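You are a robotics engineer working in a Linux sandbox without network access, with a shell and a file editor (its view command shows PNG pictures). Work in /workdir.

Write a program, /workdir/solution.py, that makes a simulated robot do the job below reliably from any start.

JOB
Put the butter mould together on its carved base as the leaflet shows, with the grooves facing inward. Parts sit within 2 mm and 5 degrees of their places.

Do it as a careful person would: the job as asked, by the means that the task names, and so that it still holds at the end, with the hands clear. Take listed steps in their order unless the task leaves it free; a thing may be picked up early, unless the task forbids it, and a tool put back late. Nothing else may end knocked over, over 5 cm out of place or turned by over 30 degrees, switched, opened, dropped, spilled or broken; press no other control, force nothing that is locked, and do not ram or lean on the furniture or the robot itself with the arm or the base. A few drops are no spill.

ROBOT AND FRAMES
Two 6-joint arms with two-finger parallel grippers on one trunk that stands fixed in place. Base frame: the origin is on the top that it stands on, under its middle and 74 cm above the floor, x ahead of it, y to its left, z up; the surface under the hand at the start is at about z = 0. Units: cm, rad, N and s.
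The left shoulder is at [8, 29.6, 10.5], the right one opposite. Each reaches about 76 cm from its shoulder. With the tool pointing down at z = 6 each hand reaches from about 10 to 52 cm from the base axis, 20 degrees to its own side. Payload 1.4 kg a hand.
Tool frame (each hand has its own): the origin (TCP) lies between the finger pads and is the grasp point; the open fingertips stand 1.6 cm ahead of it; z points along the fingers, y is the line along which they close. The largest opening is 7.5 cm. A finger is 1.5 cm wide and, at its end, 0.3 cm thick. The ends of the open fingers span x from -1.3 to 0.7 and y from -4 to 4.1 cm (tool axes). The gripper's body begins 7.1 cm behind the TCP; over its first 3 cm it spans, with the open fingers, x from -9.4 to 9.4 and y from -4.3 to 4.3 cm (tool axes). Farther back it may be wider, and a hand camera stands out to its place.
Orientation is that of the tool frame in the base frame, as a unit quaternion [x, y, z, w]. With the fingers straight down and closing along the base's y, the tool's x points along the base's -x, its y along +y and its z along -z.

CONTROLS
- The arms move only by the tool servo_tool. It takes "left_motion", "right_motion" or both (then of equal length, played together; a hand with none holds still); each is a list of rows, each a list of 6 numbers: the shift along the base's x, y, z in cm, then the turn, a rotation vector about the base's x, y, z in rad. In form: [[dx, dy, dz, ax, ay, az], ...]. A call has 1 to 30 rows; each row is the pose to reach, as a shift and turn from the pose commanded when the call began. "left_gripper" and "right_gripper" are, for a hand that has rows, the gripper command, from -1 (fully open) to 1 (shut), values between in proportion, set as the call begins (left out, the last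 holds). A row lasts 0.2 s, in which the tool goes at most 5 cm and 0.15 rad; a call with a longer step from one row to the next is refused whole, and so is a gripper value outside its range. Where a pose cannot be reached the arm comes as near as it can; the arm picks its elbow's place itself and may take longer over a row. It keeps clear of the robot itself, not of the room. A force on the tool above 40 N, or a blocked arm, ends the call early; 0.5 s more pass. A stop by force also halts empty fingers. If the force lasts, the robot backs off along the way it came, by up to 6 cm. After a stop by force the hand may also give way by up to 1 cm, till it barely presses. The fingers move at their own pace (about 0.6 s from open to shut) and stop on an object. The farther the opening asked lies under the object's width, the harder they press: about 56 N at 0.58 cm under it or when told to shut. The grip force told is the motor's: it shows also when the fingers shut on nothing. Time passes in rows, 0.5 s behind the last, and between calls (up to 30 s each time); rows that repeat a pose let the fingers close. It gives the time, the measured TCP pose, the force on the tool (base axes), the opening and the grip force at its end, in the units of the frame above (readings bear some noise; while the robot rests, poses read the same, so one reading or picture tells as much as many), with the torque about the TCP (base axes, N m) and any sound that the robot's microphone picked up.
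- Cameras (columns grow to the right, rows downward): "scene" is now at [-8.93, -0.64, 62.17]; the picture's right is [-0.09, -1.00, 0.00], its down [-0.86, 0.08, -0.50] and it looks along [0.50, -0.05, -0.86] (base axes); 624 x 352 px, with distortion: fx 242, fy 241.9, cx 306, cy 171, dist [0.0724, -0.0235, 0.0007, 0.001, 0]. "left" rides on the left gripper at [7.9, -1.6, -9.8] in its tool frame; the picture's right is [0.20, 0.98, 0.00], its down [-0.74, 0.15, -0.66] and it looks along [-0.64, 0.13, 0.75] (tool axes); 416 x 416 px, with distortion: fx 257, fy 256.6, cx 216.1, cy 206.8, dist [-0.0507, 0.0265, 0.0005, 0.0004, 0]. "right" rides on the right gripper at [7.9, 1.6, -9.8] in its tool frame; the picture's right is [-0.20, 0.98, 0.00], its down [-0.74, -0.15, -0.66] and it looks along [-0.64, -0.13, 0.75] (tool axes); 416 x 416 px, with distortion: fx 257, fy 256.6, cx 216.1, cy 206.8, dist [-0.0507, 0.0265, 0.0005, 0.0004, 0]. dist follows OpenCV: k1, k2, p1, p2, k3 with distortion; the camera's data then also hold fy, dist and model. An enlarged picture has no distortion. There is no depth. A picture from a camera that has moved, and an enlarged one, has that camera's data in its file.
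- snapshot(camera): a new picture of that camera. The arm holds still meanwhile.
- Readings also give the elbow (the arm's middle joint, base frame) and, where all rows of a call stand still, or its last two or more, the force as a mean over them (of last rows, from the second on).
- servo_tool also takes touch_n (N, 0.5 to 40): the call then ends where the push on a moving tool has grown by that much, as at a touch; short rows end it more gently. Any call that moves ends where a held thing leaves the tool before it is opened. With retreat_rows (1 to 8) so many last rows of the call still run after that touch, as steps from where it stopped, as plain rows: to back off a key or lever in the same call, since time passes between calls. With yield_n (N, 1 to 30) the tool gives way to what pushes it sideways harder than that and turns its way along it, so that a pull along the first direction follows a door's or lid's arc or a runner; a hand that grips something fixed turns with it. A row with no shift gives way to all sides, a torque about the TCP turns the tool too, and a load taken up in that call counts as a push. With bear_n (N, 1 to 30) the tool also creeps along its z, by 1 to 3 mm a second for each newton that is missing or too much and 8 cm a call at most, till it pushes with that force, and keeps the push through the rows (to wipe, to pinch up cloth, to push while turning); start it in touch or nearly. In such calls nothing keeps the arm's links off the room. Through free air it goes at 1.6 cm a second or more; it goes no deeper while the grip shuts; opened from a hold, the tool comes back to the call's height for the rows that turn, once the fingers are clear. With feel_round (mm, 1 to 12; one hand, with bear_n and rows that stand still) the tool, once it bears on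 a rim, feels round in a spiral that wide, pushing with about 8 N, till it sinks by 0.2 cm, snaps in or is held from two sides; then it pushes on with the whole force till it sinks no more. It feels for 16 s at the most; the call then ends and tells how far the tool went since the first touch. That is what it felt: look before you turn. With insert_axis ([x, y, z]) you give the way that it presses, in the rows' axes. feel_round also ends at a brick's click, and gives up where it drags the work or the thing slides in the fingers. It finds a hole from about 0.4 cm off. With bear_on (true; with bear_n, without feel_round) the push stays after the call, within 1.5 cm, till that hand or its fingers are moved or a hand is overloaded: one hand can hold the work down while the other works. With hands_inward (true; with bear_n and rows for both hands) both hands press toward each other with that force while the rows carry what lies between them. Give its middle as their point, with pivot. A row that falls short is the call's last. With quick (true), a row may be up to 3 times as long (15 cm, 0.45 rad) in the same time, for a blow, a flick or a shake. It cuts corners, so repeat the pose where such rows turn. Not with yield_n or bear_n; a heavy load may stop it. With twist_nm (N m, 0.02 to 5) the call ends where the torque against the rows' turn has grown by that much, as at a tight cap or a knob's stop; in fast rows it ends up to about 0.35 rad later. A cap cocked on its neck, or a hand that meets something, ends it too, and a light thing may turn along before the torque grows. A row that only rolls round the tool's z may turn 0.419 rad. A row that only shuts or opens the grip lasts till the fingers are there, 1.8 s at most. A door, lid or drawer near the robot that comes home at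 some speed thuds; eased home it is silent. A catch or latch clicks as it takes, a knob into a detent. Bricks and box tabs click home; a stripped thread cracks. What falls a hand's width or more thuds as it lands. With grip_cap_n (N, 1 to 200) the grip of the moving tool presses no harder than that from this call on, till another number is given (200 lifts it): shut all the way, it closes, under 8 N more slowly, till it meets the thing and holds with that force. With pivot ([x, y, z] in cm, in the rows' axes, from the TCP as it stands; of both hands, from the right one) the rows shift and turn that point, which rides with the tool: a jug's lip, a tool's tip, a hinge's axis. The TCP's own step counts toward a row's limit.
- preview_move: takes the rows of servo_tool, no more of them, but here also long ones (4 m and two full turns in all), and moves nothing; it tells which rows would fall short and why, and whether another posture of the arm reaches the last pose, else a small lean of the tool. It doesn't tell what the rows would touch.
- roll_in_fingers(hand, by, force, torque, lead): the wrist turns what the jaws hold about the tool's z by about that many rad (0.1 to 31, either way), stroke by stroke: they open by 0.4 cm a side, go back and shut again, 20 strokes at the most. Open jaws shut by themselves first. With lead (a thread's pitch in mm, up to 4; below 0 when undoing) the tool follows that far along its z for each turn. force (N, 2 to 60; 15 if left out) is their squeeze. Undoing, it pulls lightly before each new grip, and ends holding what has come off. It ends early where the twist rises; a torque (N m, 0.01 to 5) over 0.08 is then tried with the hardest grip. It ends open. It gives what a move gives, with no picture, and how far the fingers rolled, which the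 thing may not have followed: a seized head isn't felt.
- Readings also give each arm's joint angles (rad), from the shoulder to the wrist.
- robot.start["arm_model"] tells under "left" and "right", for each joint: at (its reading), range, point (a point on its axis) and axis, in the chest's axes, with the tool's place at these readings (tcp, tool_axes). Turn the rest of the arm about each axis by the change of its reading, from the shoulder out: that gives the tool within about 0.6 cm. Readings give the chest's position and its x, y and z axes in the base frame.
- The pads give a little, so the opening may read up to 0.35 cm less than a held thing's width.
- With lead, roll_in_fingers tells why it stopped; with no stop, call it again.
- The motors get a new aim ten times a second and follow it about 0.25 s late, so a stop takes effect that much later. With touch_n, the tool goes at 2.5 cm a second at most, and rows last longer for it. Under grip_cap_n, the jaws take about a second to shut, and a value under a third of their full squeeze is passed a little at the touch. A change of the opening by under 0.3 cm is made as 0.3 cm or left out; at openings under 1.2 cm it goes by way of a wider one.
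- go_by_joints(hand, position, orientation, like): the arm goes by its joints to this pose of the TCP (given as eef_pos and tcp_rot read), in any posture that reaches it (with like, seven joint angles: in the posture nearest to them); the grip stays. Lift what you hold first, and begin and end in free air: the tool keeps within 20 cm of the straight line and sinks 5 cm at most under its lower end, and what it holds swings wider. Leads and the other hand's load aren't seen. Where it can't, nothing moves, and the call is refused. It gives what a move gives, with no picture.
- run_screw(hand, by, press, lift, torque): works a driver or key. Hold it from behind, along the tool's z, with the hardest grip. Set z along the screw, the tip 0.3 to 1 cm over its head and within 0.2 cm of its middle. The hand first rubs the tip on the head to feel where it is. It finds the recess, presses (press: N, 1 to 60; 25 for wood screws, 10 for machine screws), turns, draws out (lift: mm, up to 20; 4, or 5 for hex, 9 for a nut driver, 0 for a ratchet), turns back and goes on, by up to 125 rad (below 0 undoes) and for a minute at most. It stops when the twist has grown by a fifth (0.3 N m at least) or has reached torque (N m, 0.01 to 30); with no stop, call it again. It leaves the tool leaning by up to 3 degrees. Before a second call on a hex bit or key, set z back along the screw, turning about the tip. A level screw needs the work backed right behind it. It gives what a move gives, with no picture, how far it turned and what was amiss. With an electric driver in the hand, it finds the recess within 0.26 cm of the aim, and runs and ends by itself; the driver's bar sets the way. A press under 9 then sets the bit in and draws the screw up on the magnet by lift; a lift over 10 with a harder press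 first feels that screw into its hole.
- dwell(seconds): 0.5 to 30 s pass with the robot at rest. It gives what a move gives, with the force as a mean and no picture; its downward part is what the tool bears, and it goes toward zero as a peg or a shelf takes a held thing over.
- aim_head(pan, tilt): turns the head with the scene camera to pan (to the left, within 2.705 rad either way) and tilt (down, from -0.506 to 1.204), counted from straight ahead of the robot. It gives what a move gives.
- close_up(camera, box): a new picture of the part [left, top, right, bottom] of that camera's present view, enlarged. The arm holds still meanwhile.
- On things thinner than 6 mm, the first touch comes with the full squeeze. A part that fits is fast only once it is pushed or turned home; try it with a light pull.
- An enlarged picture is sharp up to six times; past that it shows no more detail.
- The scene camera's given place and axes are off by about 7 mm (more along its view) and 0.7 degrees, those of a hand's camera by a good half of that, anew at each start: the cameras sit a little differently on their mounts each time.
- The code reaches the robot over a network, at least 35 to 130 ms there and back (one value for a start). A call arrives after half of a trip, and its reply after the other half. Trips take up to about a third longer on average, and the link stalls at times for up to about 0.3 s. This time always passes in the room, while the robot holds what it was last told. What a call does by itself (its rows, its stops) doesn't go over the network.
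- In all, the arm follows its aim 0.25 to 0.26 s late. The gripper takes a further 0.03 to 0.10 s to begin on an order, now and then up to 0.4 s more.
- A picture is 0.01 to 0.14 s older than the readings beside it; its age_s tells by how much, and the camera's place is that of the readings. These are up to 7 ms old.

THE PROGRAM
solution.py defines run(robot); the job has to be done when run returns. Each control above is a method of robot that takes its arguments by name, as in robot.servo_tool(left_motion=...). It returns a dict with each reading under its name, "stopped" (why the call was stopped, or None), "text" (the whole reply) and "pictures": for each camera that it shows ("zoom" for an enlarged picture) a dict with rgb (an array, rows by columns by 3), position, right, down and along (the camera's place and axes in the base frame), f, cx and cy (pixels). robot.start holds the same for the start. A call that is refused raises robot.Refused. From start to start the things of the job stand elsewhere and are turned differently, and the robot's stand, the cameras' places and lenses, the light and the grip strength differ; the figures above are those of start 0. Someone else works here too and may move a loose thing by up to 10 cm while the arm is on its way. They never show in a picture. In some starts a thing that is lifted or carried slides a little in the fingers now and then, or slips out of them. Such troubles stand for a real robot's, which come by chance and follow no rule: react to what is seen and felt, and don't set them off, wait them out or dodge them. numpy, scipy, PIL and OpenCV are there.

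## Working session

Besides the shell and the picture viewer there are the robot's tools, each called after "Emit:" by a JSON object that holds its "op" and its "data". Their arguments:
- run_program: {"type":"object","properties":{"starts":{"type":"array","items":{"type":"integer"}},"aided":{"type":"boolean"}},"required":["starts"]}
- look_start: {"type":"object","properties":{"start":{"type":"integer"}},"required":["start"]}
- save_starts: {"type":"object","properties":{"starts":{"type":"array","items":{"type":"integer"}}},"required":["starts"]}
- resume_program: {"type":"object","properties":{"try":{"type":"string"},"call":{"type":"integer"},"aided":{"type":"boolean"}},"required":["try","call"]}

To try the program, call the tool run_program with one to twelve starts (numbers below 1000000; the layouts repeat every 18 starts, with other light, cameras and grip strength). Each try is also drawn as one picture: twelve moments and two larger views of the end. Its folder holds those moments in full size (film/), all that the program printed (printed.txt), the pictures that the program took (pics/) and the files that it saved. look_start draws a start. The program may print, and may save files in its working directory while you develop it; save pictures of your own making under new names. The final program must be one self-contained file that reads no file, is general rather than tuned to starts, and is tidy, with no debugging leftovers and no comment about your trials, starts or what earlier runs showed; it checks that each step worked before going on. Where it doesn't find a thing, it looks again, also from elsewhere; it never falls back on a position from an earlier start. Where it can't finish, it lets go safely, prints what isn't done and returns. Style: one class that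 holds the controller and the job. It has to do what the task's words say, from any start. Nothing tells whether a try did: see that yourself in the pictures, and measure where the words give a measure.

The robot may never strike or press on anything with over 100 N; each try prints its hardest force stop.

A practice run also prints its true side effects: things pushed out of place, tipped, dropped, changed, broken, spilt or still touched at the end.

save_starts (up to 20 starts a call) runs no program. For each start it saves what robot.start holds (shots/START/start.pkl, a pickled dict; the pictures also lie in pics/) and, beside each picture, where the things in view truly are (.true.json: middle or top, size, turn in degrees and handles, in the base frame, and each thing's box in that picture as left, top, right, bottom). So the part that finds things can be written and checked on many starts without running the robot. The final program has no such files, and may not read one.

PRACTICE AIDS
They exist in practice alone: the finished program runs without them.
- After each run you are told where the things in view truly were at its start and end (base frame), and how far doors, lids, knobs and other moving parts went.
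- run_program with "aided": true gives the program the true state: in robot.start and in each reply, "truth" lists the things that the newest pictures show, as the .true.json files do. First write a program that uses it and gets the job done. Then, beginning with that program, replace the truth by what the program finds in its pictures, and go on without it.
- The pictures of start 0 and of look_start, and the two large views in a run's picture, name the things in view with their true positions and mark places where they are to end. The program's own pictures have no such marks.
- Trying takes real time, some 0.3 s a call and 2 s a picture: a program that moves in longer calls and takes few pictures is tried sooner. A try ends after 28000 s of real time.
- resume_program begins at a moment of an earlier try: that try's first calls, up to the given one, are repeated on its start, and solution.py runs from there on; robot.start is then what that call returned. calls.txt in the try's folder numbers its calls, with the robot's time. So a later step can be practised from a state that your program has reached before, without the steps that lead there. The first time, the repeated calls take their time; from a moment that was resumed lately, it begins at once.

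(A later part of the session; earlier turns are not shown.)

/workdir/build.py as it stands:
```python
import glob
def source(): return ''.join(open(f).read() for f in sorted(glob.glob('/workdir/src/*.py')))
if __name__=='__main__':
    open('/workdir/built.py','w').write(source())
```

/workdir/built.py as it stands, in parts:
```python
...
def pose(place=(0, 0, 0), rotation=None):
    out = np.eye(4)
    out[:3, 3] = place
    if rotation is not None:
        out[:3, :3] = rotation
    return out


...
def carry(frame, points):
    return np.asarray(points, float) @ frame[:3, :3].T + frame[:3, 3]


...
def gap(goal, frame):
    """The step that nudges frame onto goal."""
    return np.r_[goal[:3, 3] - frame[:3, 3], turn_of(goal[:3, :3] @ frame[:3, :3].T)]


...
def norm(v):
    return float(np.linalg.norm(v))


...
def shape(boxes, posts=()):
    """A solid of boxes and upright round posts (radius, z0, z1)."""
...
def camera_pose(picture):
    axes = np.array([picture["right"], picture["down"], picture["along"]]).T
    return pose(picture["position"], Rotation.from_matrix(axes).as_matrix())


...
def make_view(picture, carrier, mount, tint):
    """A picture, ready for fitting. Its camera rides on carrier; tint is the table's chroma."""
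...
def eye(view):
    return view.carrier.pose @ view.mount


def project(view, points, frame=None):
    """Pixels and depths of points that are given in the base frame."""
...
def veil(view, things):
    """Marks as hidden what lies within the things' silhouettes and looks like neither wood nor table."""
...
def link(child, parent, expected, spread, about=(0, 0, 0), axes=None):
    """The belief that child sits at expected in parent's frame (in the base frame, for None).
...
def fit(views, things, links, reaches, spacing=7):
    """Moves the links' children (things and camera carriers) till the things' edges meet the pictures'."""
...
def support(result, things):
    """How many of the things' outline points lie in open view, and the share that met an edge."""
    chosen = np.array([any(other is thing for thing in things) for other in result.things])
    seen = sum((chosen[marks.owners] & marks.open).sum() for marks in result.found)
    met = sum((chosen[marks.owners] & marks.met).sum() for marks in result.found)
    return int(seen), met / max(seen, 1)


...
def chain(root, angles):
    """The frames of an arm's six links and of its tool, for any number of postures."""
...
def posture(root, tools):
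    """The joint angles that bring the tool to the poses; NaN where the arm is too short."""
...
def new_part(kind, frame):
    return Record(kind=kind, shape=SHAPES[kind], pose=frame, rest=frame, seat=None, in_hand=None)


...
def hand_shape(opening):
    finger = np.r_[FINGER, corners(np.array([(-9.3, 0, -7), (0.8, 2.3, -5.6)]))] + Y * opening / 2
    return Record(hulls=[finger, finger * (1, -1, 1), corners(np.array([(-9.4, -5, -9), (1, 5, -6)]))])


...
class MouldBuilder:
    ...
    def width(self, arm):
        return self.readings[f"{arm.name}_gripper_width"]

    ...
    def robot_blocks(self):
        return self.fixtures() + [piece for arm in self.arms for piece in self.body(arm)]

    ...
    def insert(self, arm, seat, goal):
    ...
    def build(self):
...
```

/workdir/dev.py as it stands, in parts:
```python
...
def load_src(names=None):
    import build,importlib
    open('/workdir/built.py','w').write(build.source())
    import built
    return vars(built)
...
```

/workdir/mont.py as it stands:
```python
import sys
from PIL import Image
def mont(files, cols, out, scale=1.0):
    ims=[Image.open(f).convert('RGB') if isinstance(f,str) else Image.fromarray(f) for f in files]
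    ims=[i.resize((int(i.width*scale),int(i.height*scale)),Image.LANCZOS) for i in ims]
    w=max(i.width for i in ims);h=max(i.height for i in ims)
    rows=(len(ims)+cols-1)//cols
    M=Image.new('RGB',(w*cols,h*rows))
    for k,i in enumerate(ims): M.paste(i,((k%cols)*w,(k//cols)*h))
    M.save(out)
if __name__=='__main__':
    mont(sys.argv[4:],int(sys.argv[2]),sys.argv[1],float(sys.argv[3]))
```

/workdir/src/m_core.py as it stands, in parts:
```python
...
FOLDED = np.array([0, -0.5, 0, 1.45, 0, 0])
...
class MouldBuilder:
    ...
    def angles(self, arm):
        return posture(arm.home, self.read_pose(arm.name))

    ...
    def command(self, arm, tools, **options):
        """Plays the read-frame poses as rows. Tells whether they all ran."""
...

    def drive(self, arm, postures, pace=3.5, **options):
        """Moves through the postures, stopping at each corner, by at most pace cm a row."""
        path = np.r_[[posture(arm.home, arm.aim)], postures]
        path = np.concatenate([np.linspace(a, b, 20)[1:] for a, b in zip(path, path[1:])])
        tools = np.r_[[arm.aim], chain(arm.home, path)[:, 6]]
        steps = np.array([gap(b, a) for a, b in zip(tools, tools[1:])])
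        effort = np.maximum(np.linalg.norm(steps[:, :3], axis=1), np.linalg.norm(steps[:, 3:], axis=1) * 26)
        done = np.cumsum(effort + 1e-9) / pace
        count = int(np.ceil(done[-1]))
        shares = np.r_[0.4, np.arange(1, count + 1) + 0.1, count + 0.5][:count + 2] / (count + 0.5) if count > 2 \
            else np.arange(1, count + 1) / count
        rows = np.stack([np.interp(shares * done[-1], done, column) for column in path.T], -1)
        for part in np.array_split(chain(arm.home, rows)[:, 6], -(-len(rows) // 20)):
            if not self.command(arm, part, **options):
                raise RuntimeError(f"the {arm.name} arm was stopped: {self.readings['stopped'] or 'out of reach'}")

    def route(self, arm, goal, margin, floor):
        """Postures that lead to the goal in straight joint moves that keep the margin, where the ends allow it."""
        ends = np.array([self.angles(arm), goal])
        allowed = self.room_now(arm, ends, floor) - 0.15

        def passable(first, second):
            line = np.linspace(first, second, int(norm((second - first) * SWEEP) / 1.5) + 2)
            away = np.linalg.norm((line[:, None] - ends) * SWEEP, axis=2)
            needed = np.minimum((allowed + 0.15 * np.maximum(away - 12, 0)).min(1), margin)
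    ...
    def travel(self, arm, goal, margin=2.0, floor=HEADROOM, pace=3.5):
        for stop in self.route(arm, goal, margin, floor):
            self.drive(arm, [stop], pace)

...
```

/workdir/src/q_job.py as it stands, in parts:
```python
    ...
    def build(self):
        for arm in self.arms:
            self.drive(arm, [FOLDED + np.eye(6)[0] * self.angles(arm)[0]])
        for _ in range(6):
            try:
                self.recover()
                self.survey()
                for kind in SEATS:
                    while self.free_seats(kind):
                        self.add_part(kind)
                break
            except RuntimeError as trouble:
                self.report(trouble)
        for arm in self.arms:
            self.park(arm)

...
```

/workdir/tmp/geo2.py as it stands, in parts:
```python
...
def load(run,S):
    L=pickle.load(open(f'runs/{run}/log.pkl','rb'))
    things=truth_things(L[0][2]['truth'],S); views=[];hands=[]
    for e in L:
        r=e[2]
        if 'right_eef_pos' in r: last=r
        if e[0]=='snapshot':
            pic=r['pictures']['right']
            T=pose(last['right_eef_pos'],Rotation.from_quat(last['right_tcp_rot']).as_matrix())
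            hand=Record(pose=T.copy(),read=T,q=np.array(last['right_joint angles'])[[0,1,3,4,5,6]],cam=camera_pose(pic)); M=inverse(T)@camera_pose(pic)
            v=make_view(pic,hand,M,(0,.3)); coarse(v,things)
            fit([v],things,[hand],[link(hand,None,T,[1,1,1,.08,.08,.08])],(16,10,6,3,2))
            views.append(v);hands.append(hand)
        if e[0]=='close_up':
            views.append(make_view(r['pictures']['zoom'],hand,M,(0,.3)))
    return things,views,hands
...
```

```bash
cd /workdir && python3 - <<'E'
p='/workdir/src/m_core.py'; s=open(p).read()
a=s.index("    def drive"); b=s.index("    def route")
s=s[:a]+'''    def drive(self, arm, goal, pace=3.5):
        """Moves the joints straight to the posture, by at most pace cm a row, easing in and out."""
        path = np.linspace(posture(arm.home, arm.aim), goal, 30)
        tools = chain(arm.home, path)[:, 6]
        steps = np.array([gap(b, a) for a, b in zip(tools, tools[1:])])
        effort = np.maximum(np.linalg.norm(steps[:, :3], axis=1), np.linalg.norm(steps[:, 3:], axis=1) * 26)
        done = np.r_[0, np.cumsum(effort + 1e-9)] / pace
        count = int(done[-1]) + 1
        marks = np.r_[0.4, np.arange(count) + 1.2, count + 0.6] / (count + 0.6) * done[-1]
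        rows = np.stack([np.interp(marks, done, column) for column in path.T], -1)
        for part in np.array_split(chain(arm.home, rows)[:, 6], -(-len(rows) // 20)):
            if not self.command(arm, part):
                raise RuntimeError(f"the {arm.name} arm was stopped: {self.readings['stopped'] or 'out of reach'}")

'''+s[b:]
s=s.replace("self.drive(arm, [stop], pace)","self.drive(arm, stop, pace)")
open(p,'w').write(s)
p='/workdir/src/q_job.py'; s=open(p).read()
s=s.replace("self.drive(arm, [FOLDED + np.eye(6)[0] * self.angles(arm)[0]])","self.drive(arm, FOLDED + np.eye(6)[0] * self.angles(arm)[0])")
open(p,'w').write(s)
E
python3 build.py; cat > show.sh <<'E'
#!/bin/bash
# show.sh RUN [pattern]: condensed dev log
grep -v '^  File\|^    \|^$' /workdir/runs/$1/dev.txt | sed -E 's/ (tie|board|side|plunger|base):([0-9]+),(0\.[7-9][0-9]|1\.00)//g' | grep -E "${2:-.}" | cut -c1-200
E
chmod +x show.sh; ./show.sh 011_start12 | grep -v ' plan '; ./show.sh 011_start10 | grep -v ' plan ' | tail -22
```

```text
16 13s survey: side(43.5,40.4,3.1) board(28.3,11.3,2.7) side(59.7,33.4,3.1) board(34.9,6.3,2.7) base(43.2,18.3,1.1) tie(19.0,14.8,1.3) plunger(63.9,24.4,4.2) tie(34.2,-4.6,1.3)
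18 31s   look1 l rough=1 hand[-2.7 0.9 7.3 | 0.19 -0.79 -0.96] st=0.7
21 34s   look2 l rough=1 hand[-0.7 -4.1 -4.0 | 0.67 -0.84 -0.85] st=1.8 side:117,0.62
24 41s at grip [-0.4 0.2 -2.6 | 0.38 0.24 0.06] F [-9.5, 0.3, -2.4] w 3.39
27 43s   look3 l rough=0 hand[-0.0 -0.2 -0.0 | -0.00 0.01 -0.03] st=0.1 side:139,0.63 load[-2.6 0.1 0.4 | 0.12 -0.62 0.14]
30 50s   look4 l rough=1 hand[2.1 2.5 0.7 | 1.40 -1.21 -0.43] st=2.9 load[0.2 0.2 0.5 | -0.08 1.51 0.13]
33 52s   look5 l rough=1 hand[-2.5 -3.8 0.4 | 0.67 0.20 -0.29] st=2.3 board:18,0.61 load[0.1 -0.1 0.3 | -0.25 0.13 0.29]
34 56s hover [1.8 1.6 -2.4 | 0.31 -0.40 -0.09] F [0.7, -0.5, -1.0] w 1.36
36 56s   look6 l rough=0 hand[0.3 0.6 -0.4 | 0.01 0.16 0.06] st=0.7 load[0.1 0.2 0.2 | 0.14 0.08 -0.33]
36 56s hover seen [2.5 1.0 -3.0 | 0.69 -0.47 0.24] F [0.7, -0.5, -1.0] w 1.36
37 61s entered [0.5 -0.7 -0.4 | -0.28 -0.05 0.11] F [-0.1, -0.9, -1.6] w 1.36
38 62s down [0.5 -0.8 0.3 | -0.34 0.04 0.13] F [0.7, -0.7, 1.2] w 1.36
40 62s   look7 l rough=0 hand[-0.2 -0.9 0.3 | -0.01 -0.01 -0.14] st=0.8 load[0.0 -0.1 -0.1 | 0.14 0.14 -0.02]
40 62s down seen [-0.3 0.4 0.7 | -0.20 -0.07 -0.15] F [0.7, -0.7, 1.2] w 1.36
44 65s   look8 l rough=0 hand[0.2 -0.0 -0.1 | -0.01 0.07 0.12] st=0.6
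44 65s seated: side[-0.5 -0.3 0.1 | 0.01 -0.08 0.03]
47 68s   look9 l rough=1 hand[-0.9 -0.3 0.8 | -0.24 -0.48 0.05] st=1.3
50 71s   look10 l rough=0 hand[-0.3 -1.1 -1.0 | 0.03 0.17 -0.16] st=1.1 base:62,0.69
53 77s at grip [-0.6 0.0 -1.8 | 0.05 0.03 0.18] F [0.9, -0.3, -0.5] w 5.03
56 80s   look11 l rough=0 hand[0.2 1.1 -0.1 | 0.18 -0.09 0.01] st=1.3 base:16,0.31 load[-0.9 0.5 -0.9 | -0.17 0.69 -0.24]
59 84s   look12 l rough=1 hand[2.0 0.7 2.0 | -0.27 0.09 0.31] st=1.3 load[-0.6 0.1 0.1 | 0.13 0.53 -0.14]
62 87s   look13 l rough=0 hand[-0.8 0.5 -1.3 | -0.12 0.06 0.03] st=0.9 load[-0.4 -0.1 -0.8 | -0.11 -0.85 0.21]
63 91s hover [0.9 0.4 -2.4 | 0.25 -0.30 0.03] F [-1.4, -0.4, -1.2] w 1.36
65 91s   look14 l rough=0 hand[0.1 -0.3 0.1 | -0.06 -0.00 -0.08] st=0.4 load[0.2 -0.0 -0.2 | -0.12 0.15 0.04]
65 91s hover seen [0.4 0.7 -2.1 | 0.09 -0.43 0.12] F [-1.4, -0.4, -1.2] w 1.36
66 96s entered [1.1 -0.6 -0.1 | -0.50 -0.11 0.13] F [-0.6, -0.2, 0.0] w 1.36
67 97s down [0.9 -0.4 0.8 | -0.51 -0.11 0.02] F [-0.6, 0.7, 2.3] w 1.36
69 97s   look15 l rough=0 hand[0.1 -0.3 -0.1 | 0.00 -0.08 -0.04] st=0.5 load[0.0 -0.0 -0.1 | 0.12 0.01 0.04]
69 97s down seen [0.4 -0.1 0.9 | -0.45 -0.07 -0.03] F [-0.6, 0.7, 2.3] w 1.36
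73 100s   look16 l rough=0 hand[-0.3 -0.9 0.1 | 0.01 0.08 -0.13] st=0.8
73 100s seated: side[0.0 -0.2 0.5 | -0.01 0.25 -0.22] side[-0.7 -0.3 -0.0 | 0.09 0.26 -0.22]
76 105s   look17 l rough=0 hand[1.6 1.6 0.4 | 0.02 -0.10 0.24] st=1.2
79 108s   look18 l rough=0 hand[-0.3 0.4 -0.1 | 0.04 0.05 0.05] st=0.3 base:189,0.68
82 115s at grip [-0.2 0.4 -0.6 | -0.06 0.00 -0.02] F [-0.7, 0.0, 0.7] w 2.77
85 117s   look19 l rough=0 hand[-0.9 -0.7 0.1 | -0.05 0.04 -0.16] st=0.8 base:176,0.65 load[0.3 0.5 -1.7 | -0.17 -0.35 0.16]
88 124s   look20 l rough=1 hand[-0.4 0.4 0.1 | -0.10 0.28 0.09] st=0.7 load[0.3 -0.1 -0.5 | 0.29 -0.03 0.18]
91 125s   look21 l rough=0 hand[-0.1 -0.7 0.3 | 0.01 -0.02 -0.11] st=0.5 load[-0.6 0.3 1.2 | 0.22 -0.10 -0.01]
92 129s hover [-0.2 -0.2 -2.1 | 0.10 -0.13 -0.09] F [1.1, 0.3, 0.9] w 0.7
94 129s   look22 l rough=0 hand[0.0 0.4 -0.0 | 0.02 0.06 0.07] st=0.4 load[0.0 0.1 0.5 | 0.08 0.36 -0.06]
94 129s hover seen [0.4 -0.4 -2.5 | 0.49 -0.14 0.07] F [1.1, 0.3, 0.9] w 0.7
95 134s entered [1.2 -0.5 -0.4 | -0.49 -0.22 0.14] F [-1.4, 1.1, -1.1] w 0.7
96 137s down [0.3 -1.2 0.9 | -0.48 -0.26 -0.11] F [-0.1, 0.4, -0.2] w 0.7
98 137s   look23 l rough=0 hand[-0.3 0.1 0.0 | -0.00 0.09 0.04] st=0.3 load[-0.1 -0.1 -0.4 | 0.05 -0.65 -0.04]
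98 137s down seen [0.3 -1.2 1.3 | -1.10 -0.25 0.06] F [-0.1, 0.4, -0.2] w 0.7
102 140s   look24 l rough=0 hand[0.3 0.8 -0.1 | 0.05 0.04 0.05] st=0.6
102 140s seated: side[-0.3 -0.1 0.9 | 0.05 0.14 -0.01] side[-0.0 0.8 0.5 | 0.88 -0.43 0.47] board[0.3 -0.2 0.0 | 0.05 0.07 0.03]
105 145s   look25 l rough=1 hand[0.1 -1.6 0.4 | -0.21 -0.14 -0.09] st=0.6 base:96,0.65
108 148s   look26 l rough=0 hand[-0.3 -0.3 0.0 | 0.06 -0.01 -0.09] st=0.4 base:79,0.65
111 155s at grip [-0.2 0.2 -0.5 | 0.07 -0.12 0.07] F [0.2, -0.3, 0.4] w 2.81
114 157s   look27 l rough=0 hand[0.1 0.2 -0.2 | 0.01 0.05 0.03] st=0.3 base:82,0.63 load[-0.7 0.4 -1.3 | -0.16 -0.35 0.28]
117 162s   look28 l rough=1 hand[-0.9 -0.2 -1.2 | 0.07 0.24 -0.23] st=0.5 load[0.1 -0.0 -0.0 | 0.14 0.03 0.02]
120 164s   look29 l rough=0 hand[0.8 0.3 0.0 | -0.08 0.05 -0.03] st=0.7 load[0.1 -0.0 -0.4 | 0.08 -0.14 -0.19]
121 168s hover [0.6 1.3 0.7 | -0.03 -0.01 -0.02] F [-2.2, 1.1, -0.7] w 0.7
123 168s   look30 l rough=0 hand[0.2 0.4 0.1 | 0.01 0.03 0.10] st=0.4 load[0.1 0.1 0.1 | 0.09 0.27 -0.09]
123 168s hover seen [0.8 1.0 0.8 | 0.28 0.12 0.23] F [-2.2, 1.1, -0.7] w 0.7
124 173s entered [-0.1 -0.3 -1.5 | -0.24 -0.02 0.08] F [0.3, 0.3, -0.2] w 0.7
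125 176s down [-0.1 -0.5 1.0 | -0.14 -0.05 0.09] F [3.0, -1.3, 3.1] w 0.7
127 176s   look31 l rough=0 hand[-0.5 0.0 -0.1 | 0.09 0.00 -0.00] st=0.5 load[-0.1 -0.1 0.0 | 0.11 0.09 0.09]
127 176s down seen [0.2 0.2 0.8 | -0.10 -0.11 0.01] F [3.0, -1.3, 3.1] w 0.7
131 179s   look32 l rough=0 hand[0.1 0.5 -0.3 | 0.08 0.07 0.05] st=0.4 board:41,0.56
131 179s seated: side[-0.2 -0.4 0.6 | -0.14 0.01 -0.11] board[-0.0 -0.0 0.3 | -0.05 0.23 0.04] side[-0.2 0.7 0.6 | 0.73 -0.10 0.10] board[-0.1 -0.3 0.3 | 0.07 0.34 0.31]
135 188s   look33 l rough=1 hand[0.1 -2.0 2.3 | -0.41 -0.25 -0.29] st=0.9
136 190s Traceback (most recent call last):
Refused: row 1 steps farther than a row can; nothing moved
40 65s   look7 r rough=0 hand[0.2 -0.6 0.2 | -0.07 0.02 -0.14] st=0.9 load[0.0 -0.0 0.0 | -0.09 0.14 0.04]
40 65s down seen [-0.1 -0.3 2.1 | 0.40 -0.21 -0.05] F [-0.5, 0.0, 2.1] w 1.34
44 68s   look8 r rough=0 hand[0.2 0.7 -0.5 | 0.06 -0.02 0.15] st=0.9
44 68s seated: side[-0.1 -0.1 0.8 | 0.19 -0.13 -0.04]
47 74s   look9 r rough=1 hand[2.1 -1.7 0.0 | -0.11 0.17 -0.07] st=1.0 base:26,0.69
50 78s   look10 r rough=0 hand[0.5 -0.3 0.6 | 0.07 0.06 -0.11] st=0.6 base:21,0.57
53 84s at grip [-0.7 -0.2 -0.8 | -0.03 -0.03 0.13] F [0.8, -0.4, -0.5] w 3.36
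56 87s   look11 r rough=0 hand[-0.3 0.4 -0.3 | 0.01 0.03 0.03] st=0.5 load[-2.0 -0.5 -0.4 | -0.32 -0.66 -0.15]
60 94s   look12 r rough=1 hand[-0.9 0.9 0.2 | 0.10 0.09 0.20] st=0.5 load[-0.1 -0.0 0.4 | 0.06 -0.38 -0.10]
63 96s   look13 r rough=0 hand[-0.1 -0.6 -0.9 | 0.21 -0.10 -0.05] st=1.1 load[0.1 0.2 -1.7 | 0.14 1.32 0.15]
64 101s hover [0.4 0.6 -2.6 | 0.30 0.10 0.22] F [0.8, 1.1, -0.4] w 1.34
66 101s   look14 r rough=0 hand[-0.2 0.0 -0.1 | -0.00 -0.00 -0.04] st=0.3 load[0.0 0.1 -0.3 | 0.44 0.12 -0.02]
66 101s hover seen [0.3 0.6 -2.4 | -0.18 0.29 0.10] F [0.8, 1.1, -0.4] w 1.34
67 106s entered [0.6 0.0 0.2 | -0.11 -0.03 0.10] F [-0.4, -0.3, -0.9] w 1.34
68 107s down [1.2 0.2 0.9 | -0.17 -0.12 0.10] F [4.5, 0.9, 1.3] w 1.34
70 107s   look15 r rough=0 hand[0.2 -0.9 0.1 | -0.00 0.04 -0.05] st=0.8 load[0.0 0.1 0.2 | -0.29 -0.09 -0.09]
70 107s down seen [0.1 -0.6 0.7 | 0.15 -0.23 0.22] F [4.5, 0.9, 1.3] w 1.34
74 110s   look16 r rough=0 hand[0.5 0.8 -0.3 | 0.07 -0.12 0.03] st=1.0
74 110s seated: side[-0.0 -0.4 0.3 | 0.14 -0.18 0.22] side[-0.1 -0.8 0.7 | 0.14 -0.18 0.05]
77 116s   look17 r rough=1 hand[-0.3 -0.2 -0.4 | -0.23 0.31 0.07] st=0.9 base:100,0.42
78 118s Traceback (most recent call last):
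Refused: row 1 steps farther than a row can; nothing moved
```

Emit:
{"op": "run_program", "data": {"starts": [12,9,2,4]}}

```text
start 12: the program ran to its end; ended at 354 s after 262 calls; force stops 0; side effects: none; picture: runs/012_start12/film.png
truly, at the start (base frame, cm): carved mould base middle [43.6, 18.6, 1.1], turned 121.0 degrees; grooved mould side middle [43.6, 40.6, 3.1], turned -118.0 degrees; mould end board middle [35.3, 6.5, 2.7], turned -172.0 degrees; brass tie middle [34.8, -4.4, 1.3], turned 69.0 degrees; grooved mould side middle [59.8, 33.7, 3.1], turned -136.0 degrees; mould end board middle [28.7, 11.5, 2.7], turned -132.0 degrees; brass tie middle [19.4, 14.9, 1.3], turned -33.0 degrees; butter plunger middle [64.1, 24.8, 4.2], turned -177.0 degrees; glazed butter bowl middle [23.5, -43.3, 3.6], turned 135.0 degrees; butter mould leaflet middle [61.5, -3.4, 13.3], turned -136.0 degrees
truly, at the end (base frame, cm): carved mould base middle [43.6, 18.6, 1.1], turned 121.0 degrees; grooved mould side middle [40.4, 16.6, 4.5], turned -59.0 degrees; mould end board middle [40.6, 23.5, 4.9], turned -59.0 degrees; brass tie middle [47.4, 12.1, 7.1], turned 121.0 degrees; grooved mould side middle [46.8, 20.5, 4.5], turned 121.0 degrees; mould end board middle [46.5, 13.5, 4.9], turned -59.0 degrees; brass tie middle [39.8, 25.0, 7.1], turned -59.0 degrees; butter plunger middle [43.5, 18.5, 6.4], turned 121.0 degrees; glazed butter bowl middle [23.5, -43.3, 3.6], turned 135.0 degrees
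202 the plunger is not where it was
213 the plunger is not where it was
225 the plunger is not where it was
calls 263 real 336 cpu 34 seated 7

start 9: the program ran to its end; ended at 367 s after 247 calls; force stops 0; side effects: none; picture: runs/012_start9/film.png
truly, at the start (base frame, cm): carved mould base middle [36.8, -3.8, 1.1], turned 146.0 degrees; grooved mould side middle [10.4, 2.0, 3.1], turned -51.0 degrees; mould end board middle [32.3, -30.7, 2.7], turned -30.0 degrees; brass tie middle [56.2, -33.2, 1.3], turned 77.0 degrees; grooved mould side middle [13.3, 5.8, 3.1], turned -45.0 degrees; mould end board middle [40.6, -33.6, 2.7], turned -5.0 degrees; brass tie middle [24.0, -10.2, 1.3], turned -172.0 degrees; butter plunger middle [21.6, 11.3, 4.2], turned -127.0 degrees; butter mould leaflet middle [49.9, 14.5, 13.3], turned -46.0 degrees; coarse salt crock middle [14.1, 52.3, 6.0], turned -30.0 degrees
truly, at the end (base frame, cm): carved mould base middle [36.8, -3.8, 1.1], turned 146.0 degrees; grooved mould side middle [38.9, -0.7, 4.5], turned 146.0 degrees; mould end board middle [32.0, -0.6, 4.9], turned -34.0 degrees; brass tie middle [42.9, -8.0, 7.1], turned 146.0 degrees; grooved mould side middle [34.7, -6.9, 4.5], turned -34.0 degrees; mould end board middle [41.6, -7.1, 4.9], turned -34.0 degrees; brass tie middle [30.7, 0.4, 7.1], turned 146.0 degrees; butter plunger middle [36.7, -3.9, 6.4], turned 146.0 degrees; coarse salt crock middle [14.1, 52.3, 6.0], turned -30.0 degrees; butter mould leaflet middle [49.9, 14.5, 13.3], turned -46.0 degrees
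calls 248 real 336 cpu 35 seated 7

start 2: the program ran to its end; ended at 337 s after 226 calls; force stops 0; side effects: none; picture: runs/012_start2/film.png
truly, at the start (base frame, cm): carved mould base middle [34.4, -16.7, 1.1], turned 44.0 degrees; grooved mould side middle [8.8, -10.9, 3.1], turned -6.0 degrees; mould end board middle [37.2, -31.5, 2.7], turned -31.0 degrees; brass tie middle [48.8, -28.9, 1.3], turned 62.0 degrees; grooved mould side middle [17.7, -6.7, 3.1], turned -36.0 degrees; mould end board middle [42.3, -41.9, 2.7], turned -52.0 degrees; brass tie middle [57.0, -41.2, 1.3], turned 164.0 degrees; butter plunger middle [20.7, 15.5, 4.2], turned 58.0 degrees; butter mould leaflet middle [59.2, -4.2, 13.3], turned -46.0 degrees; coarse salt crock middle [14.1, 45.3, 6.0], turned -30.0 degrees
truly, at the end (base frame, cm): carved mould base middle [34.3, -16.8, 1.1], turned 44.0 degrees; grooved mould side middle [36.9, -19.4, 4.5], turned 44.0 degrees; mould end board middle [38.5, -12.7, 4.9], turned -136.0 degrees; brass tie middle [29.0, -22.0, 7.1], turned 44.0 degrees; grooved mould side middle [31.7, -14.1, 4.5], turned -136.0 degrees; mould end board middle [30.1, -20.8, 4.9], turned -136.0 degrees; brass tie middle [39.4, -11.8, 7.3], turned 45.0 degrees; butter plunger middle [34.3, -16.9, 6.4], turned 44.0 degrees; coarse salt crock middle [14.1, 45.3, 6.0], turned -30.0 degrees
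calls 227 real 323 cpu 31 seated 7

start 4: the program ran to its end; ended at 320 s after 220 calls; force stops 0; side effects: none; picture: runs/012_start4/film.png
truly, at the start (base frame, cm): carved mould base middle [30.3, -27.0, 1.1], turned 49.0 degrees; grooved mould side middle [15.1, -4.8, 3.1], turned -61.0 degrees; mould end board middle [43.8, -31.7, 2.7], turned -50.0 degrees; brass tie middle [40.7, -13.2, 1.3], turned 177.0 degrees; grooved mould side middle [20.9, 2.8, 3.1], turned -31.0 degrees; mould end board middle [50.1, -40.1, 2.7], turned -37.0 degrees; brass tie middle [65.6, -28.2, 1.3], turned -84.0 degrees; butter plunger middle [42.3, -0.3, 4.2], turned 149.0 degrees; coarse salt crock middle [21.2, 45.3, 6.0], turned -30.0 degrees; butter mould leaflet middle [53.7, 13.2, 13.3], turned -45.0 degrees
truly, at the end (base frame, cm): carved mould base middle [30.3, -27.0, 1.1], turned 49.0 degrees; grooved mould side middle [27.5, -24.5, 4.5], turned -131.0 degrees; mould end board middle [26.5, -31.3, 4.9], turned -131.0 degrees; brass tie middle [25.3, -32.7, 7.1], turned 49.0 degrees; grooved mould side middle [33.1, -29.4, 4.5], turned 49.0 degrees; mould end board middle [34.1, -22.5, 4.9], turned -131.0 degrees; brass tie middle [35.0, -21.5, 7.3], turned -131.0 degrees; butter plunger middle [30.2, -26.9, 6.4], turned 49.0 degrees; coarse salt crock middle [21.2, 45.3, 6.0], turned -30.0 degrees
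calls 221 real 305 cpu 30 seated 7
```

```bash
cd /workdir && ls runs/012_start2 | grep -v look; cat runs/012_start2/printed.txt | head -5; ls runs/012_start2/film | head -30; ./show.sh 012_start2 | grep -v ' plan ' | tail -62 | cut -c1-150 | grep -v "look.*rough=0.*st=0"; for s in 12 9 4; do echo; ./show.sh 012_start$s 'entered|blocked|TROUBLE'; done
```

```text
calls.txt
dev.txt
film
film.png
log.pkl
pics
printed.txt
solution.py
calls 227 real 323 cpu 31 seated 7
00_0s.png
01_13s.png
02_41s.png
03_63s.png
04_80s.png
05_108s.png
06_128s.png
07_164s.png
08_194s.png
09_233s.png
10_293s.png
11_337s.png
104 152s seated: side[-0.3 0.3 0.9 | 0.68 0.36 -0.21] side[0.3 -0.2 0.9 | 0.49 -0.04 -0.16] board[0.6 -0.0 0.3 | -0.17 0.11 -0.13]
107 158s   look25 r rough=1 hand[-0.2 -0.9 0.2 | 0.04 -0.07 0.11] st=0.6
113 168s at grip [0.3 0.2 0.2 | -0.05 0.03 -0.02] F [1.4, -0.2, 0.7] w 2.81
121 182s   look28 r rough=1 hand[-1.0 1.1 -0.9 | 0.21 -0.18 -0.26] st=1.0 board:39,0.69 load[-0.0 0.1 -0.3 | -0.09 -0.31 -0.04]
125 188s hover [-1.4 0.0 -0.8 | 0.18 0.30 0.07] F [0.8, -0.7, -1.0] w 0.71
127 188s hover seen [-0.9 0.1 -1.1 | 0.16 0.30 0.22] F [0.8, -0.7, -1.0] w 0.71
128 194s entered [0.1 -0.1 0.3 | 0.24 -0.18 -0.01] F [-5.4, -2.5, -2.9] w 0.71
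129 197s down [1.3 0.3 0.9 | 0.13 -0.48 0.01] F [0.4, 0.8, 1.3] w 0.71
131 197s down seen [0.6 -0.4 0.2 | -0.02 -0.57 -0.17] F [0.4, 0.8, 1.3] w 0.71
135 200s seated: board[0.5 0.0 0.0 | -0.03 -0.11 -0.38] side[-0.0 -0.1 0.2 | 0.65 0.24 -0.01] side[0.3 -0.9 0.1 | -0.08 0.01 -0.06] board[0.3 -0.1 1.1
139 210s   look33 r rough=1 hand[-1.5 -0.0 1.8 | 0.07 -0.05 -0.08] st=0.8
145 220s at grip [0.1 0.6 -1.4 | 0.31 0.10 0.01] F [-0.7, 0.0, 1.1] w 3.1
151 227s   look36 r rough=1 hand[1.7 -0.8 0.7 | -0.21 -0.04 -0.04] st=0.8 load[-0.2 -0.2 0.3 | -0.01 -0.22 -0.07]
155 233s hover [-1.2 0.4 -2.0 | -0.01 0.44 -0.29] F [0.7, 1.0, -1.0] w 1.03
157 233s hover seen [-1.6 -0.2 -2.3 | -0.01 0.52 -0.36] F [0.7, 1.0, -1.0] w 1.03
158 238s entered [-1.1 0.4 -1.8 | 0.08 0.08 0.02] F [-1.2, -0.5, -2.2] w 1.03
159 240s down [-0.2 -0.4 0.9 | -0.02 0.03 0.03] F [0.9, -0.9, 1.4] w 1.03
161 240s down seen [0.1 -0.0 1.5 | 0.06 0.06 -0.17] F [0.9, -0.9, 1.4] w 1.03
165 243s seated: board[1.3 0.1 0.2 | -0.28 -0.79 -0.34] tie[0.4 -0.4 0.6 | -0.08 0.14 -0.25] side[0.5 -0.1 0.5 | 0.22 0.16 -0.30] side[0.4 0.1 0.8 | 0
167 247s   look41 r rough=1 hand[-0.7 -0.7 6.2 | -0.25 -0.71 0.03] st=1.4
170 250s   look42 r rough=1 hand[0.5 0.1 2.1 | -0.13 -0.28 0.10] st=0.7
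173 257s at grip [0.5 -0.2 2.7 | 0.02 -0.21 -0.06] F [1.5, -1.4, 1.1] w 4.74
176 259s   look44 r rough=1 hand[-0.0 -0.0 -0.1 | 0.03 0.04 -0.03] st=0.1 tie:41,0.39 load[1.8 -0.5 -3.3 | 0.06 1.48 -0.20]
181 271s   look45 r rough=1 hand[-1.2 0.7 -5.1 | 0.22 0.39 -0.16] st=1.5 tie:32,0.56 load[1.7 -0.5 -3.2 | 0.05 1.38 -0.19]
185 277s hover [-0.2 1.4 -4.1 | 0.57 0.39 0.19] F [0.7, 0.1, -1.6] w 1.06
187 277s hover seen [-0.9 0.8 -3.5 | 1.35 0.61 -0.02] F [0.7, 0.1, -1.6] w 1.06
188 283s entered [-2.0 0.3 -3.1 | 0.41 0.44 -0.03] F [-0.5, -0.5, -1.6] w 1.06
189 284s down [-1.5 -0.5 4.6 | 0.09 0.28 -0.15] F [-0.4, -0.4, 0.9] w 1.06
191 284s down seen [-1.8 -0.5 5.1 | 0.27 0.20 -0.14] F [-0.4, -0.4, 0.9] w 1.06
195 288s seated: board[0.9 0.2 0.4 | -0.10 -0.48 -0.15] tie[0.4 -1.1 0.5 | 0.47 -0.47 -0.41] tie[1.1 0.3 -0.0 | 0.15 0.64 0.29] side[-0.2 0.5 0.4 | 0.
198 293s   look50 r rough=1 hand[0.4 -0.9 -0.8 | -0.19 0.04 -0.13] st=0.4
201 298s   look51 r rough=1 hand[-0.6 0.8 -0.2 | -0.08 -0.05 0.14] st=0.4
204 305s at grip [-1.2 -0.7 -1.7 | -0.18 -0.14 -0.15] F [0.0, 1.3, 0.5] w 5.06
210 314s   look53 r rough=1 hand[-0.1 -0.1 1.4 | -0.16 0.61 -0.31] st=1.4 tie:13,0.46 load[-0.4 -0.1 0.4 | 0.05 0.54 0.08]
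214 320s hover [-1.8 0.5 -2.4 | 0.27 0.76 -0.20] F [0.8, 1.4, -0.5] w 2.83
216 320s hover seen [-1.3 0.7 -2.3 | 0.19 0.75 -0.22] F [0.8, 1.4, -0.5] w 2.83
217 325s entered [-0.7 -0.6 -1.9 | 0.28 0.12 -0.01] F [-3.5, -0.9, -3.8] w 2.83
218 328s down [-0.2 0.3 1.6 | 0.29 -0.02 0.12] F [0.2, 0.6, 4.4] w 2.83
220 328s down seen [-2.1 0.9 2.5 | 0.79 0.67 -0.46] F [0.2, 0.6, 4.4] w 2.83
224 332s seated: board[1.2 0.8 0.5 | 0.08 0.04 -0.24] tie[0.9 -1.0 0.5 | -0.76 -0.17 -0.66] tie[1.5 -1.8 0.3 | -0.47 1.82 -0.25] side[-0.3 0.6 0.4 | 0

37 60s entered [-0.2 -0.2 -0.4 | -0.29 0.12 0.07] F [0.1, -0.8, -1.5] w 1.36
66 96s entered [0.9 -0.3 -0.2 | -0.23 -0.20 0.12] F [-1.4, 0.4, -1.4] w 1.36
95 134s entered [0.9 0.1 6.4 | -0.66 0.29 -0.20] F [-1.9, -0.1, 2.0] w 0.7
97 134s blocked seen [1.9 -0.2 -0.4 | -0.47 0.39 -0.20] F [-1.9, -0.1, 2.0] w 0.7
101 144s entered [0.8 -0.2 -0.8 | -0.39 -0.14 -0.06] F [-2.1, 0.8, -1.0] w 0.7
130 182s entered [0.5 -0.1 -1.5 | -0.01 -0.09 -0.01] F [-0.9, -0.8, -0.9] w 0.7
162 234s entered [0.8 -0.7 -4.4 | 0.13 -0.58 0.31] F [-3.8, -0.2, -3.0] w 1.01
190 268s entered [0.4 -0.3 -1.6 | 0.13 -0.43 0.15] F [-4.0, 2.2, -2.0] w 1.01
202 278s TROUBLE the plunger is not where it was
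213 291s TROUBLE the plunger is not where it was
225 304s TROUBLE the plunger is not where it was
253 343s entered [1.4 -1.0 -3.2 | -0.12 -0.55 0.15] F [-5.7, -1.3, -3.3] w 2.73

39 66s entered [-1.5 0.4 0.5 | -0.12 -0.07 -0.13] F [2.6, 1.8, 0.7] w 1.35
69 106s entered [-0.1 -0.3 0.4 | -0.08 -0.28 -0.13] F [0.2, -0.9, -0.6] w 1.35
98 146s entered [-0.1 1.0 -1.0 | -0.03 -0.17 0.02] F [-0.4, -0.3, -0.2] w 0.7
130 196s entered [0.5 1.0 -0.7 | -0.03 -0.28 0.21] F [0.9, 0.7, 0.2] w 0.7
159 237s entered [0.3 1.7 -2.9 | 0.43 -0.05 0.06] F [-3.1, -4.4, -2.9] w 1.03
210 317s entered [-1.1 0.5 -2.3 | 0.25 -0.02 0.04] F [0.7, 0.0, -1.0] w 1.03
238 355s entered [-0.6 1.9 -3.6 | 0.66 0.00 0.01] F [-0.7, -0.4, -1.3] w 2.83

39 65s entered [-0.2 -0.5 0.6 | 0.05 -0.49 0.27] F [-0.3, -0.3, -2.0] w 1.37
68 105s entered [1.0 0.1 -0.1 | -0.11 -0.27 0.12] F [1.1, 0.2, 0.0] w 1.37
97 143s entered [0.5 0.4 -0.5 | -0.11 0.01 0.13] F [-1.5, -0.6, -2.5] w 0.72
126 186s entered [0.1 0.8 -1.7 | 0.06 0.00 0.30] F [-0.7, -0.3, -1.0] w 0.68
155 232s entered [-0.9 -0.2 -1.4 | -0.06 -0.14 0.04] F [-1.0, 0.7, -2.0] w 1.03
183 269s entered [-1.4 0.4 -1.6 | 0.26 0.41 0.22] F [-0.5, -1.6, -1.9] w 0.99
211 309s entered [-0.3 -0.0 -0.7 | 0.13 -0.04 0.15] F [0.4, -0.7, -0.4] w 2.85
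```

View /workdir/runs/012_start2/film.png

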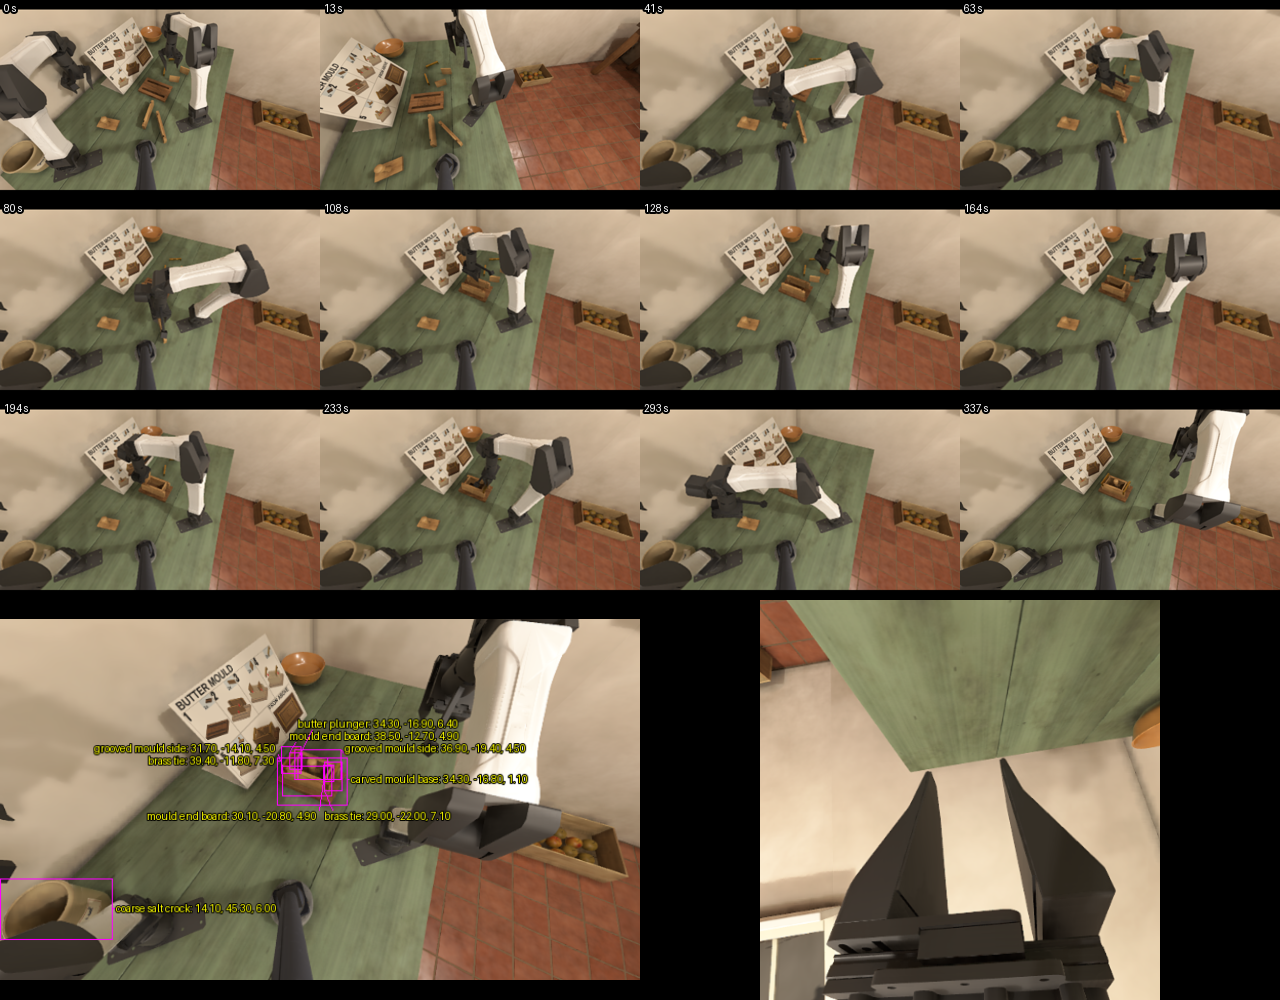

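```bash
cd /workdir && cat > tmp/pic.py <<'E'
import sys,pickle,cv2,numpy as np
# pic.py run scale out idx[:x0,y0,x1,y1] ...
log=pickle.load(open(f'/workdir/runs/{sys.argv[1]}/log.pkl','rb')); sc=float(sys.argv[2]); ims=[]
for a in sys.argv[4:]:
    i,_,box=a.partition(':'); im=list(log[int(i)][2]['pictures'].values())[0]['rgb']
    if box: x0,y0,x1,y1=map(int,box.split(',')); im=im[y0:y1,x0:x1]
    im=np.clip((im/255.)**.8*255*1.1,0,255).astype(np.uint8)
    ims.append(cv2.resize(im,None,fx=sc,fy=sc,interpolation=cv2.INTER_CUBIC))
h=max(i.shape[0] for i in ims)
cv2.imwrite(sys.argv[3],np.hstack([np.pad(i,((0,h-i.shape[0]),(0,0),(0,0))) for i in ims])[...,::-1])
E
python3 tmp/pic.py 012_start2 2 tmp/a.png 194:60,60,400,340 224:130,20,500,340; python3 tmp/pic.py 012_start4 2 tmp/b.png 189:60,60,400,340 218:130,20,500,340
```

```text
(no output)
```

View /workdir/tmp/a.png

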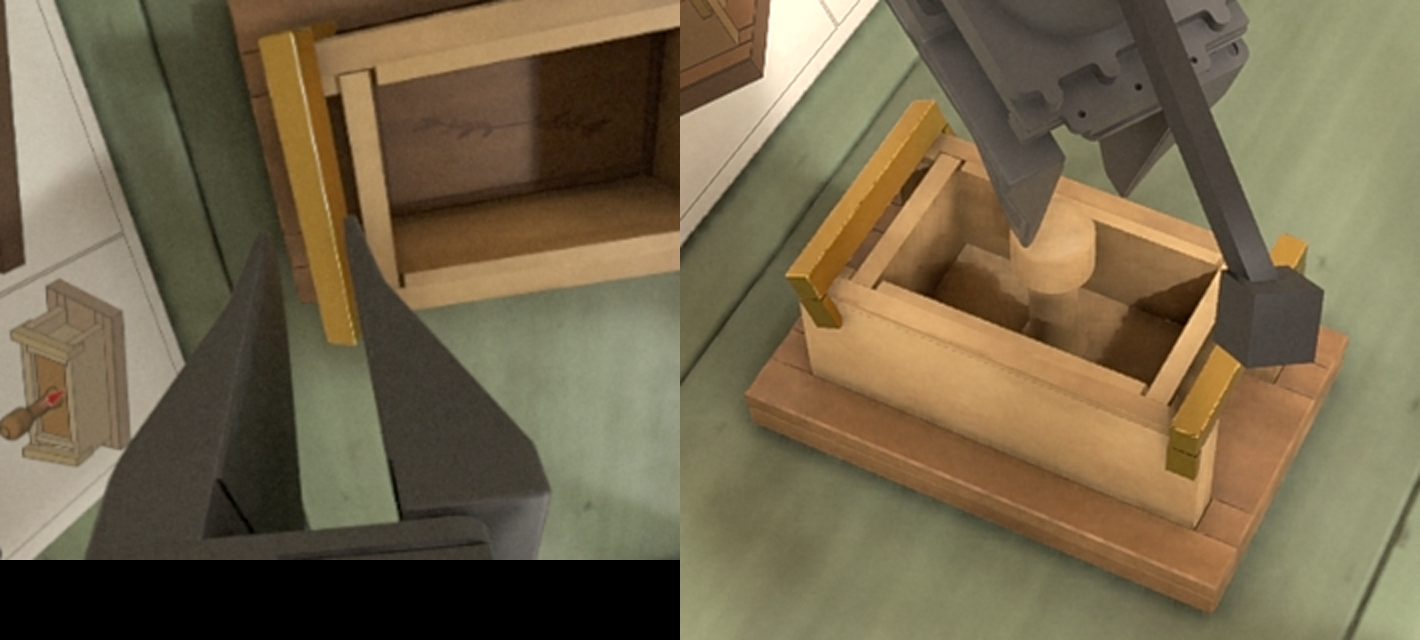

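```bash
cd /workdir && cp built.py tmp/built_012.py && cat > tmp/collect.py <<'E'
"""Replays runs with the code that made them and stores every look's pictures and fitted poses."""
import sys; sys.path.insert(0,'/workdir')
from dev import *
import harness, copy
from built import *
class RP(Replay):
    replay=True
out=[]
class C(harness.Dev):
    folder='/workdir/tmp/rp'
    def note(s,arm,result,subject,rough):
        r=s.robot
        hand=result.links[0].child
        out.append(dict(run=s.run,call=r.i-1,scene=len(result.found)>1,arm=arm.name,mount=arm.mount,tint=arm.tint,htint=s.head.tint,width=s.width(arm),hand=hand.pose,head=s.head.pose,prior=result.links[0].expected,
            blocks=[(b.pose,b.shape) for b in s.robot_blocks()],
            parts=[(p.kind,p.pose,p.rest,p.seat,p.in_hand,any(p is q for q in subject)) for p in s.parts],rough=rough,ok=support(result,subject)))
os.makedirs(C.folder,exist_ok=True)
for run in sys.argv[2:]:
    log=pickle.load(open(f'runs/{run}/log.pkl','rb')); b=C(RP(log)); b.run=run
    try: b.build()
    except Exception as e: print(run,'ended',repr(e))
    print(run,len(out))
pickle.dump(out,open(sys.argv[1],'wb'))
E
python3 tmp/collect.py tmp/looks012.pkl 012_start12 012_start9 012_start2 012_start4
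cat > tmp/looks.py <<'E'
import sys; sys.path.insert(0,'/workdir')
from dev import *
G=load_src(); globals().update(G)
np.set_printoptions(precision=2,suppress=True,linewidth=170)
_logs={}
def rebuild(L):
    if L['run'] not in _logs: _logs.clear(); _logs[L['run']]=pickle.load(open(f"/workdir/runs/{L['run']}/log.pkl",'rb'))
    log=_logs[L['run']]; i=L['call']; hand=Record(pose=L['hand']); head=Record(pose=L['head']); views=[]
    if log[i][0]=='close_up':
        p=log[i][2]['pictures']['zoom']; views=[veil(make_view(p,head,camera_pose(p),L['htint']),[Record(pose=a,shape=b) for a,b in L['blocks']])]; i-=1
    p=log[i][2]['pictures'][L['arm']]
    views.insert(0,veil(make_view(p,hand,L['mount'],L['tint']),[Record(pose=hand.pose,shape=hand_shape(L['width']))]))
    parts=[]
    for k,po,rest,seat,ih,sub in L['parts']:
        q=new_part(k,po); q.rest,q.seat,q.in_hand,q.subject=rest,seat,ih,sub; parts.append(q)
    return views,parts,hand,head
E
cat > tmp/geo3.py <<'E'
from looks import *
import collections
Ls=[L for L in pickle.load(open('/workdir/tmp/looks012.pkl','rb')) if L['ok'][1]>.6]
acc=collections.defaultdict(list)
for L in Ls:
    views,parts,hand,head=rebuild(L)
    links=[link(p,None,p.pose,(.3,.3,.3,.03,.03,.03) if p.seat is not None or p.in_hand is not None else (.3,.3,.1,.01,.01,.03)) for p in parts]+[link(hand,None,hand.pose,(.1,)*3+(.005,)*3),link(head,None,head.pose,(.3,)*3+(.005,)*3)]
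    res=fit(views,parts,links,(4,3,3),5)
    for m in res.found:
        fr=eye(m.view)
        for k,p in enumerate(parts):
            if support(res,[p])[0]<50: continue
            own=np.flatnonzero((m.owners==k)&(m.merit>.05)&m.open)
            if not len(own): continue
            pts=carry(p.pose,m.local[own]); px,dep=project(m.view,pts)
            D=np.array([((project(m.view,pts+.01*p.pose[:3,a])[0]-px)*m.across[own]).sum(1)/.01 for a in range(3)]).T
            E=p.shape.edges[m.lines[own]]
            for line in set(m.lines[own]):
                sel=m.lines[own]==line; e=p.shape.edges[line]; keys={}
                for a in range(3):
                    if abs(e[0,a]-e[1,a])<1e-6:
                        v=e[0,a]; sg=1
                        if a==0 or (a==1 and p.kind!='side'): sg=np.sign(v); v=abs(v)
                        keys[(a,round(v,2))]=sg*D[sel,a].mean()
                w=m.merit[own][sel]*m.crisp[own][sel]
                acc[p.kind].append((keys,np.average(m.miss[own][sel],weights=w),min(w.sum(),3),(m.rim[own][sel]).mean()))
for kind,rows in acc.items():
    names=sorted({k for r in rows for k in r[0]})
    A=np.array([[r[0].get(n,0) for n in names]+[r[3]] for r in rows]); y=np.array([r[1] for r in rows]); w=np.array([r[2] for r in rows])
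    H=A.T@(A*w[:,None])+np.eye(len(names)+1)*10; x=np.linalg.solve(H,A.T@(w*y)); sd=np.sqrt(np.diag(np.linalg.inv(H)))*.5
    print(kind,len(rows),' '.join(f"{'xyz'[a]}{v}:{d:+.3f}({s:.3f})" for (a,v),d,s in zip(names,x,sd)),'rim px',x[-1].round(2))
E
cd tmp && python3 geo3.py
```

```text
262 the plunger is not where it was
262 the plunger is not where it was
262 the plunger is not where it was
012_start12 64
012_start9 125
012_start2 182
012_start4 238
side 6166 x5.32:+0.010(0.001) x6.28:-0.008(0.001) x6.8:+0.000(0.001) x8.0:+0.001(0.001) y-0.7:-0.003(0.001) y0.18:+0.005(0.001) y0.7:+0.000(0.000) z0.0:+0.013(0.005) z5.8:+0.007(0.001) z6.2:-0.000(0.001) rim px 0.04
base 2123 x8.08:+0.005(0.002) x9.8:-0.006(0.002) y2.92:+0.013(0.002) y4.48:+0.000(0.001) y6.4:-0.007(0.001) z0.0:+0.091(0.013) z1.4:+0.004(0.006) z2.2:-0.006(0.002) rim px -0.06
plunger 497 x5.32:+0.006(0.002) y2.92:+0.006(0.002) z0.0:+0.060(0.006) z1.25:-0.004(0.003) rim px 0.09
board 1201 x0.4:+0.002(0.001) y3.45:+0.007(0.001) z0.0:+0.024(0.004) z5.4:+0.001(0.002) rim px 0.07
tie 1760 x0.55:-0.003(0.001) y4.46:-0.007(0.004) y4.85:+0.004(0.001) z0.0:+0.016(0.004) z1.55:-0.012(0.004) z2.6:+0.003(0.002) rim px 0.09
```

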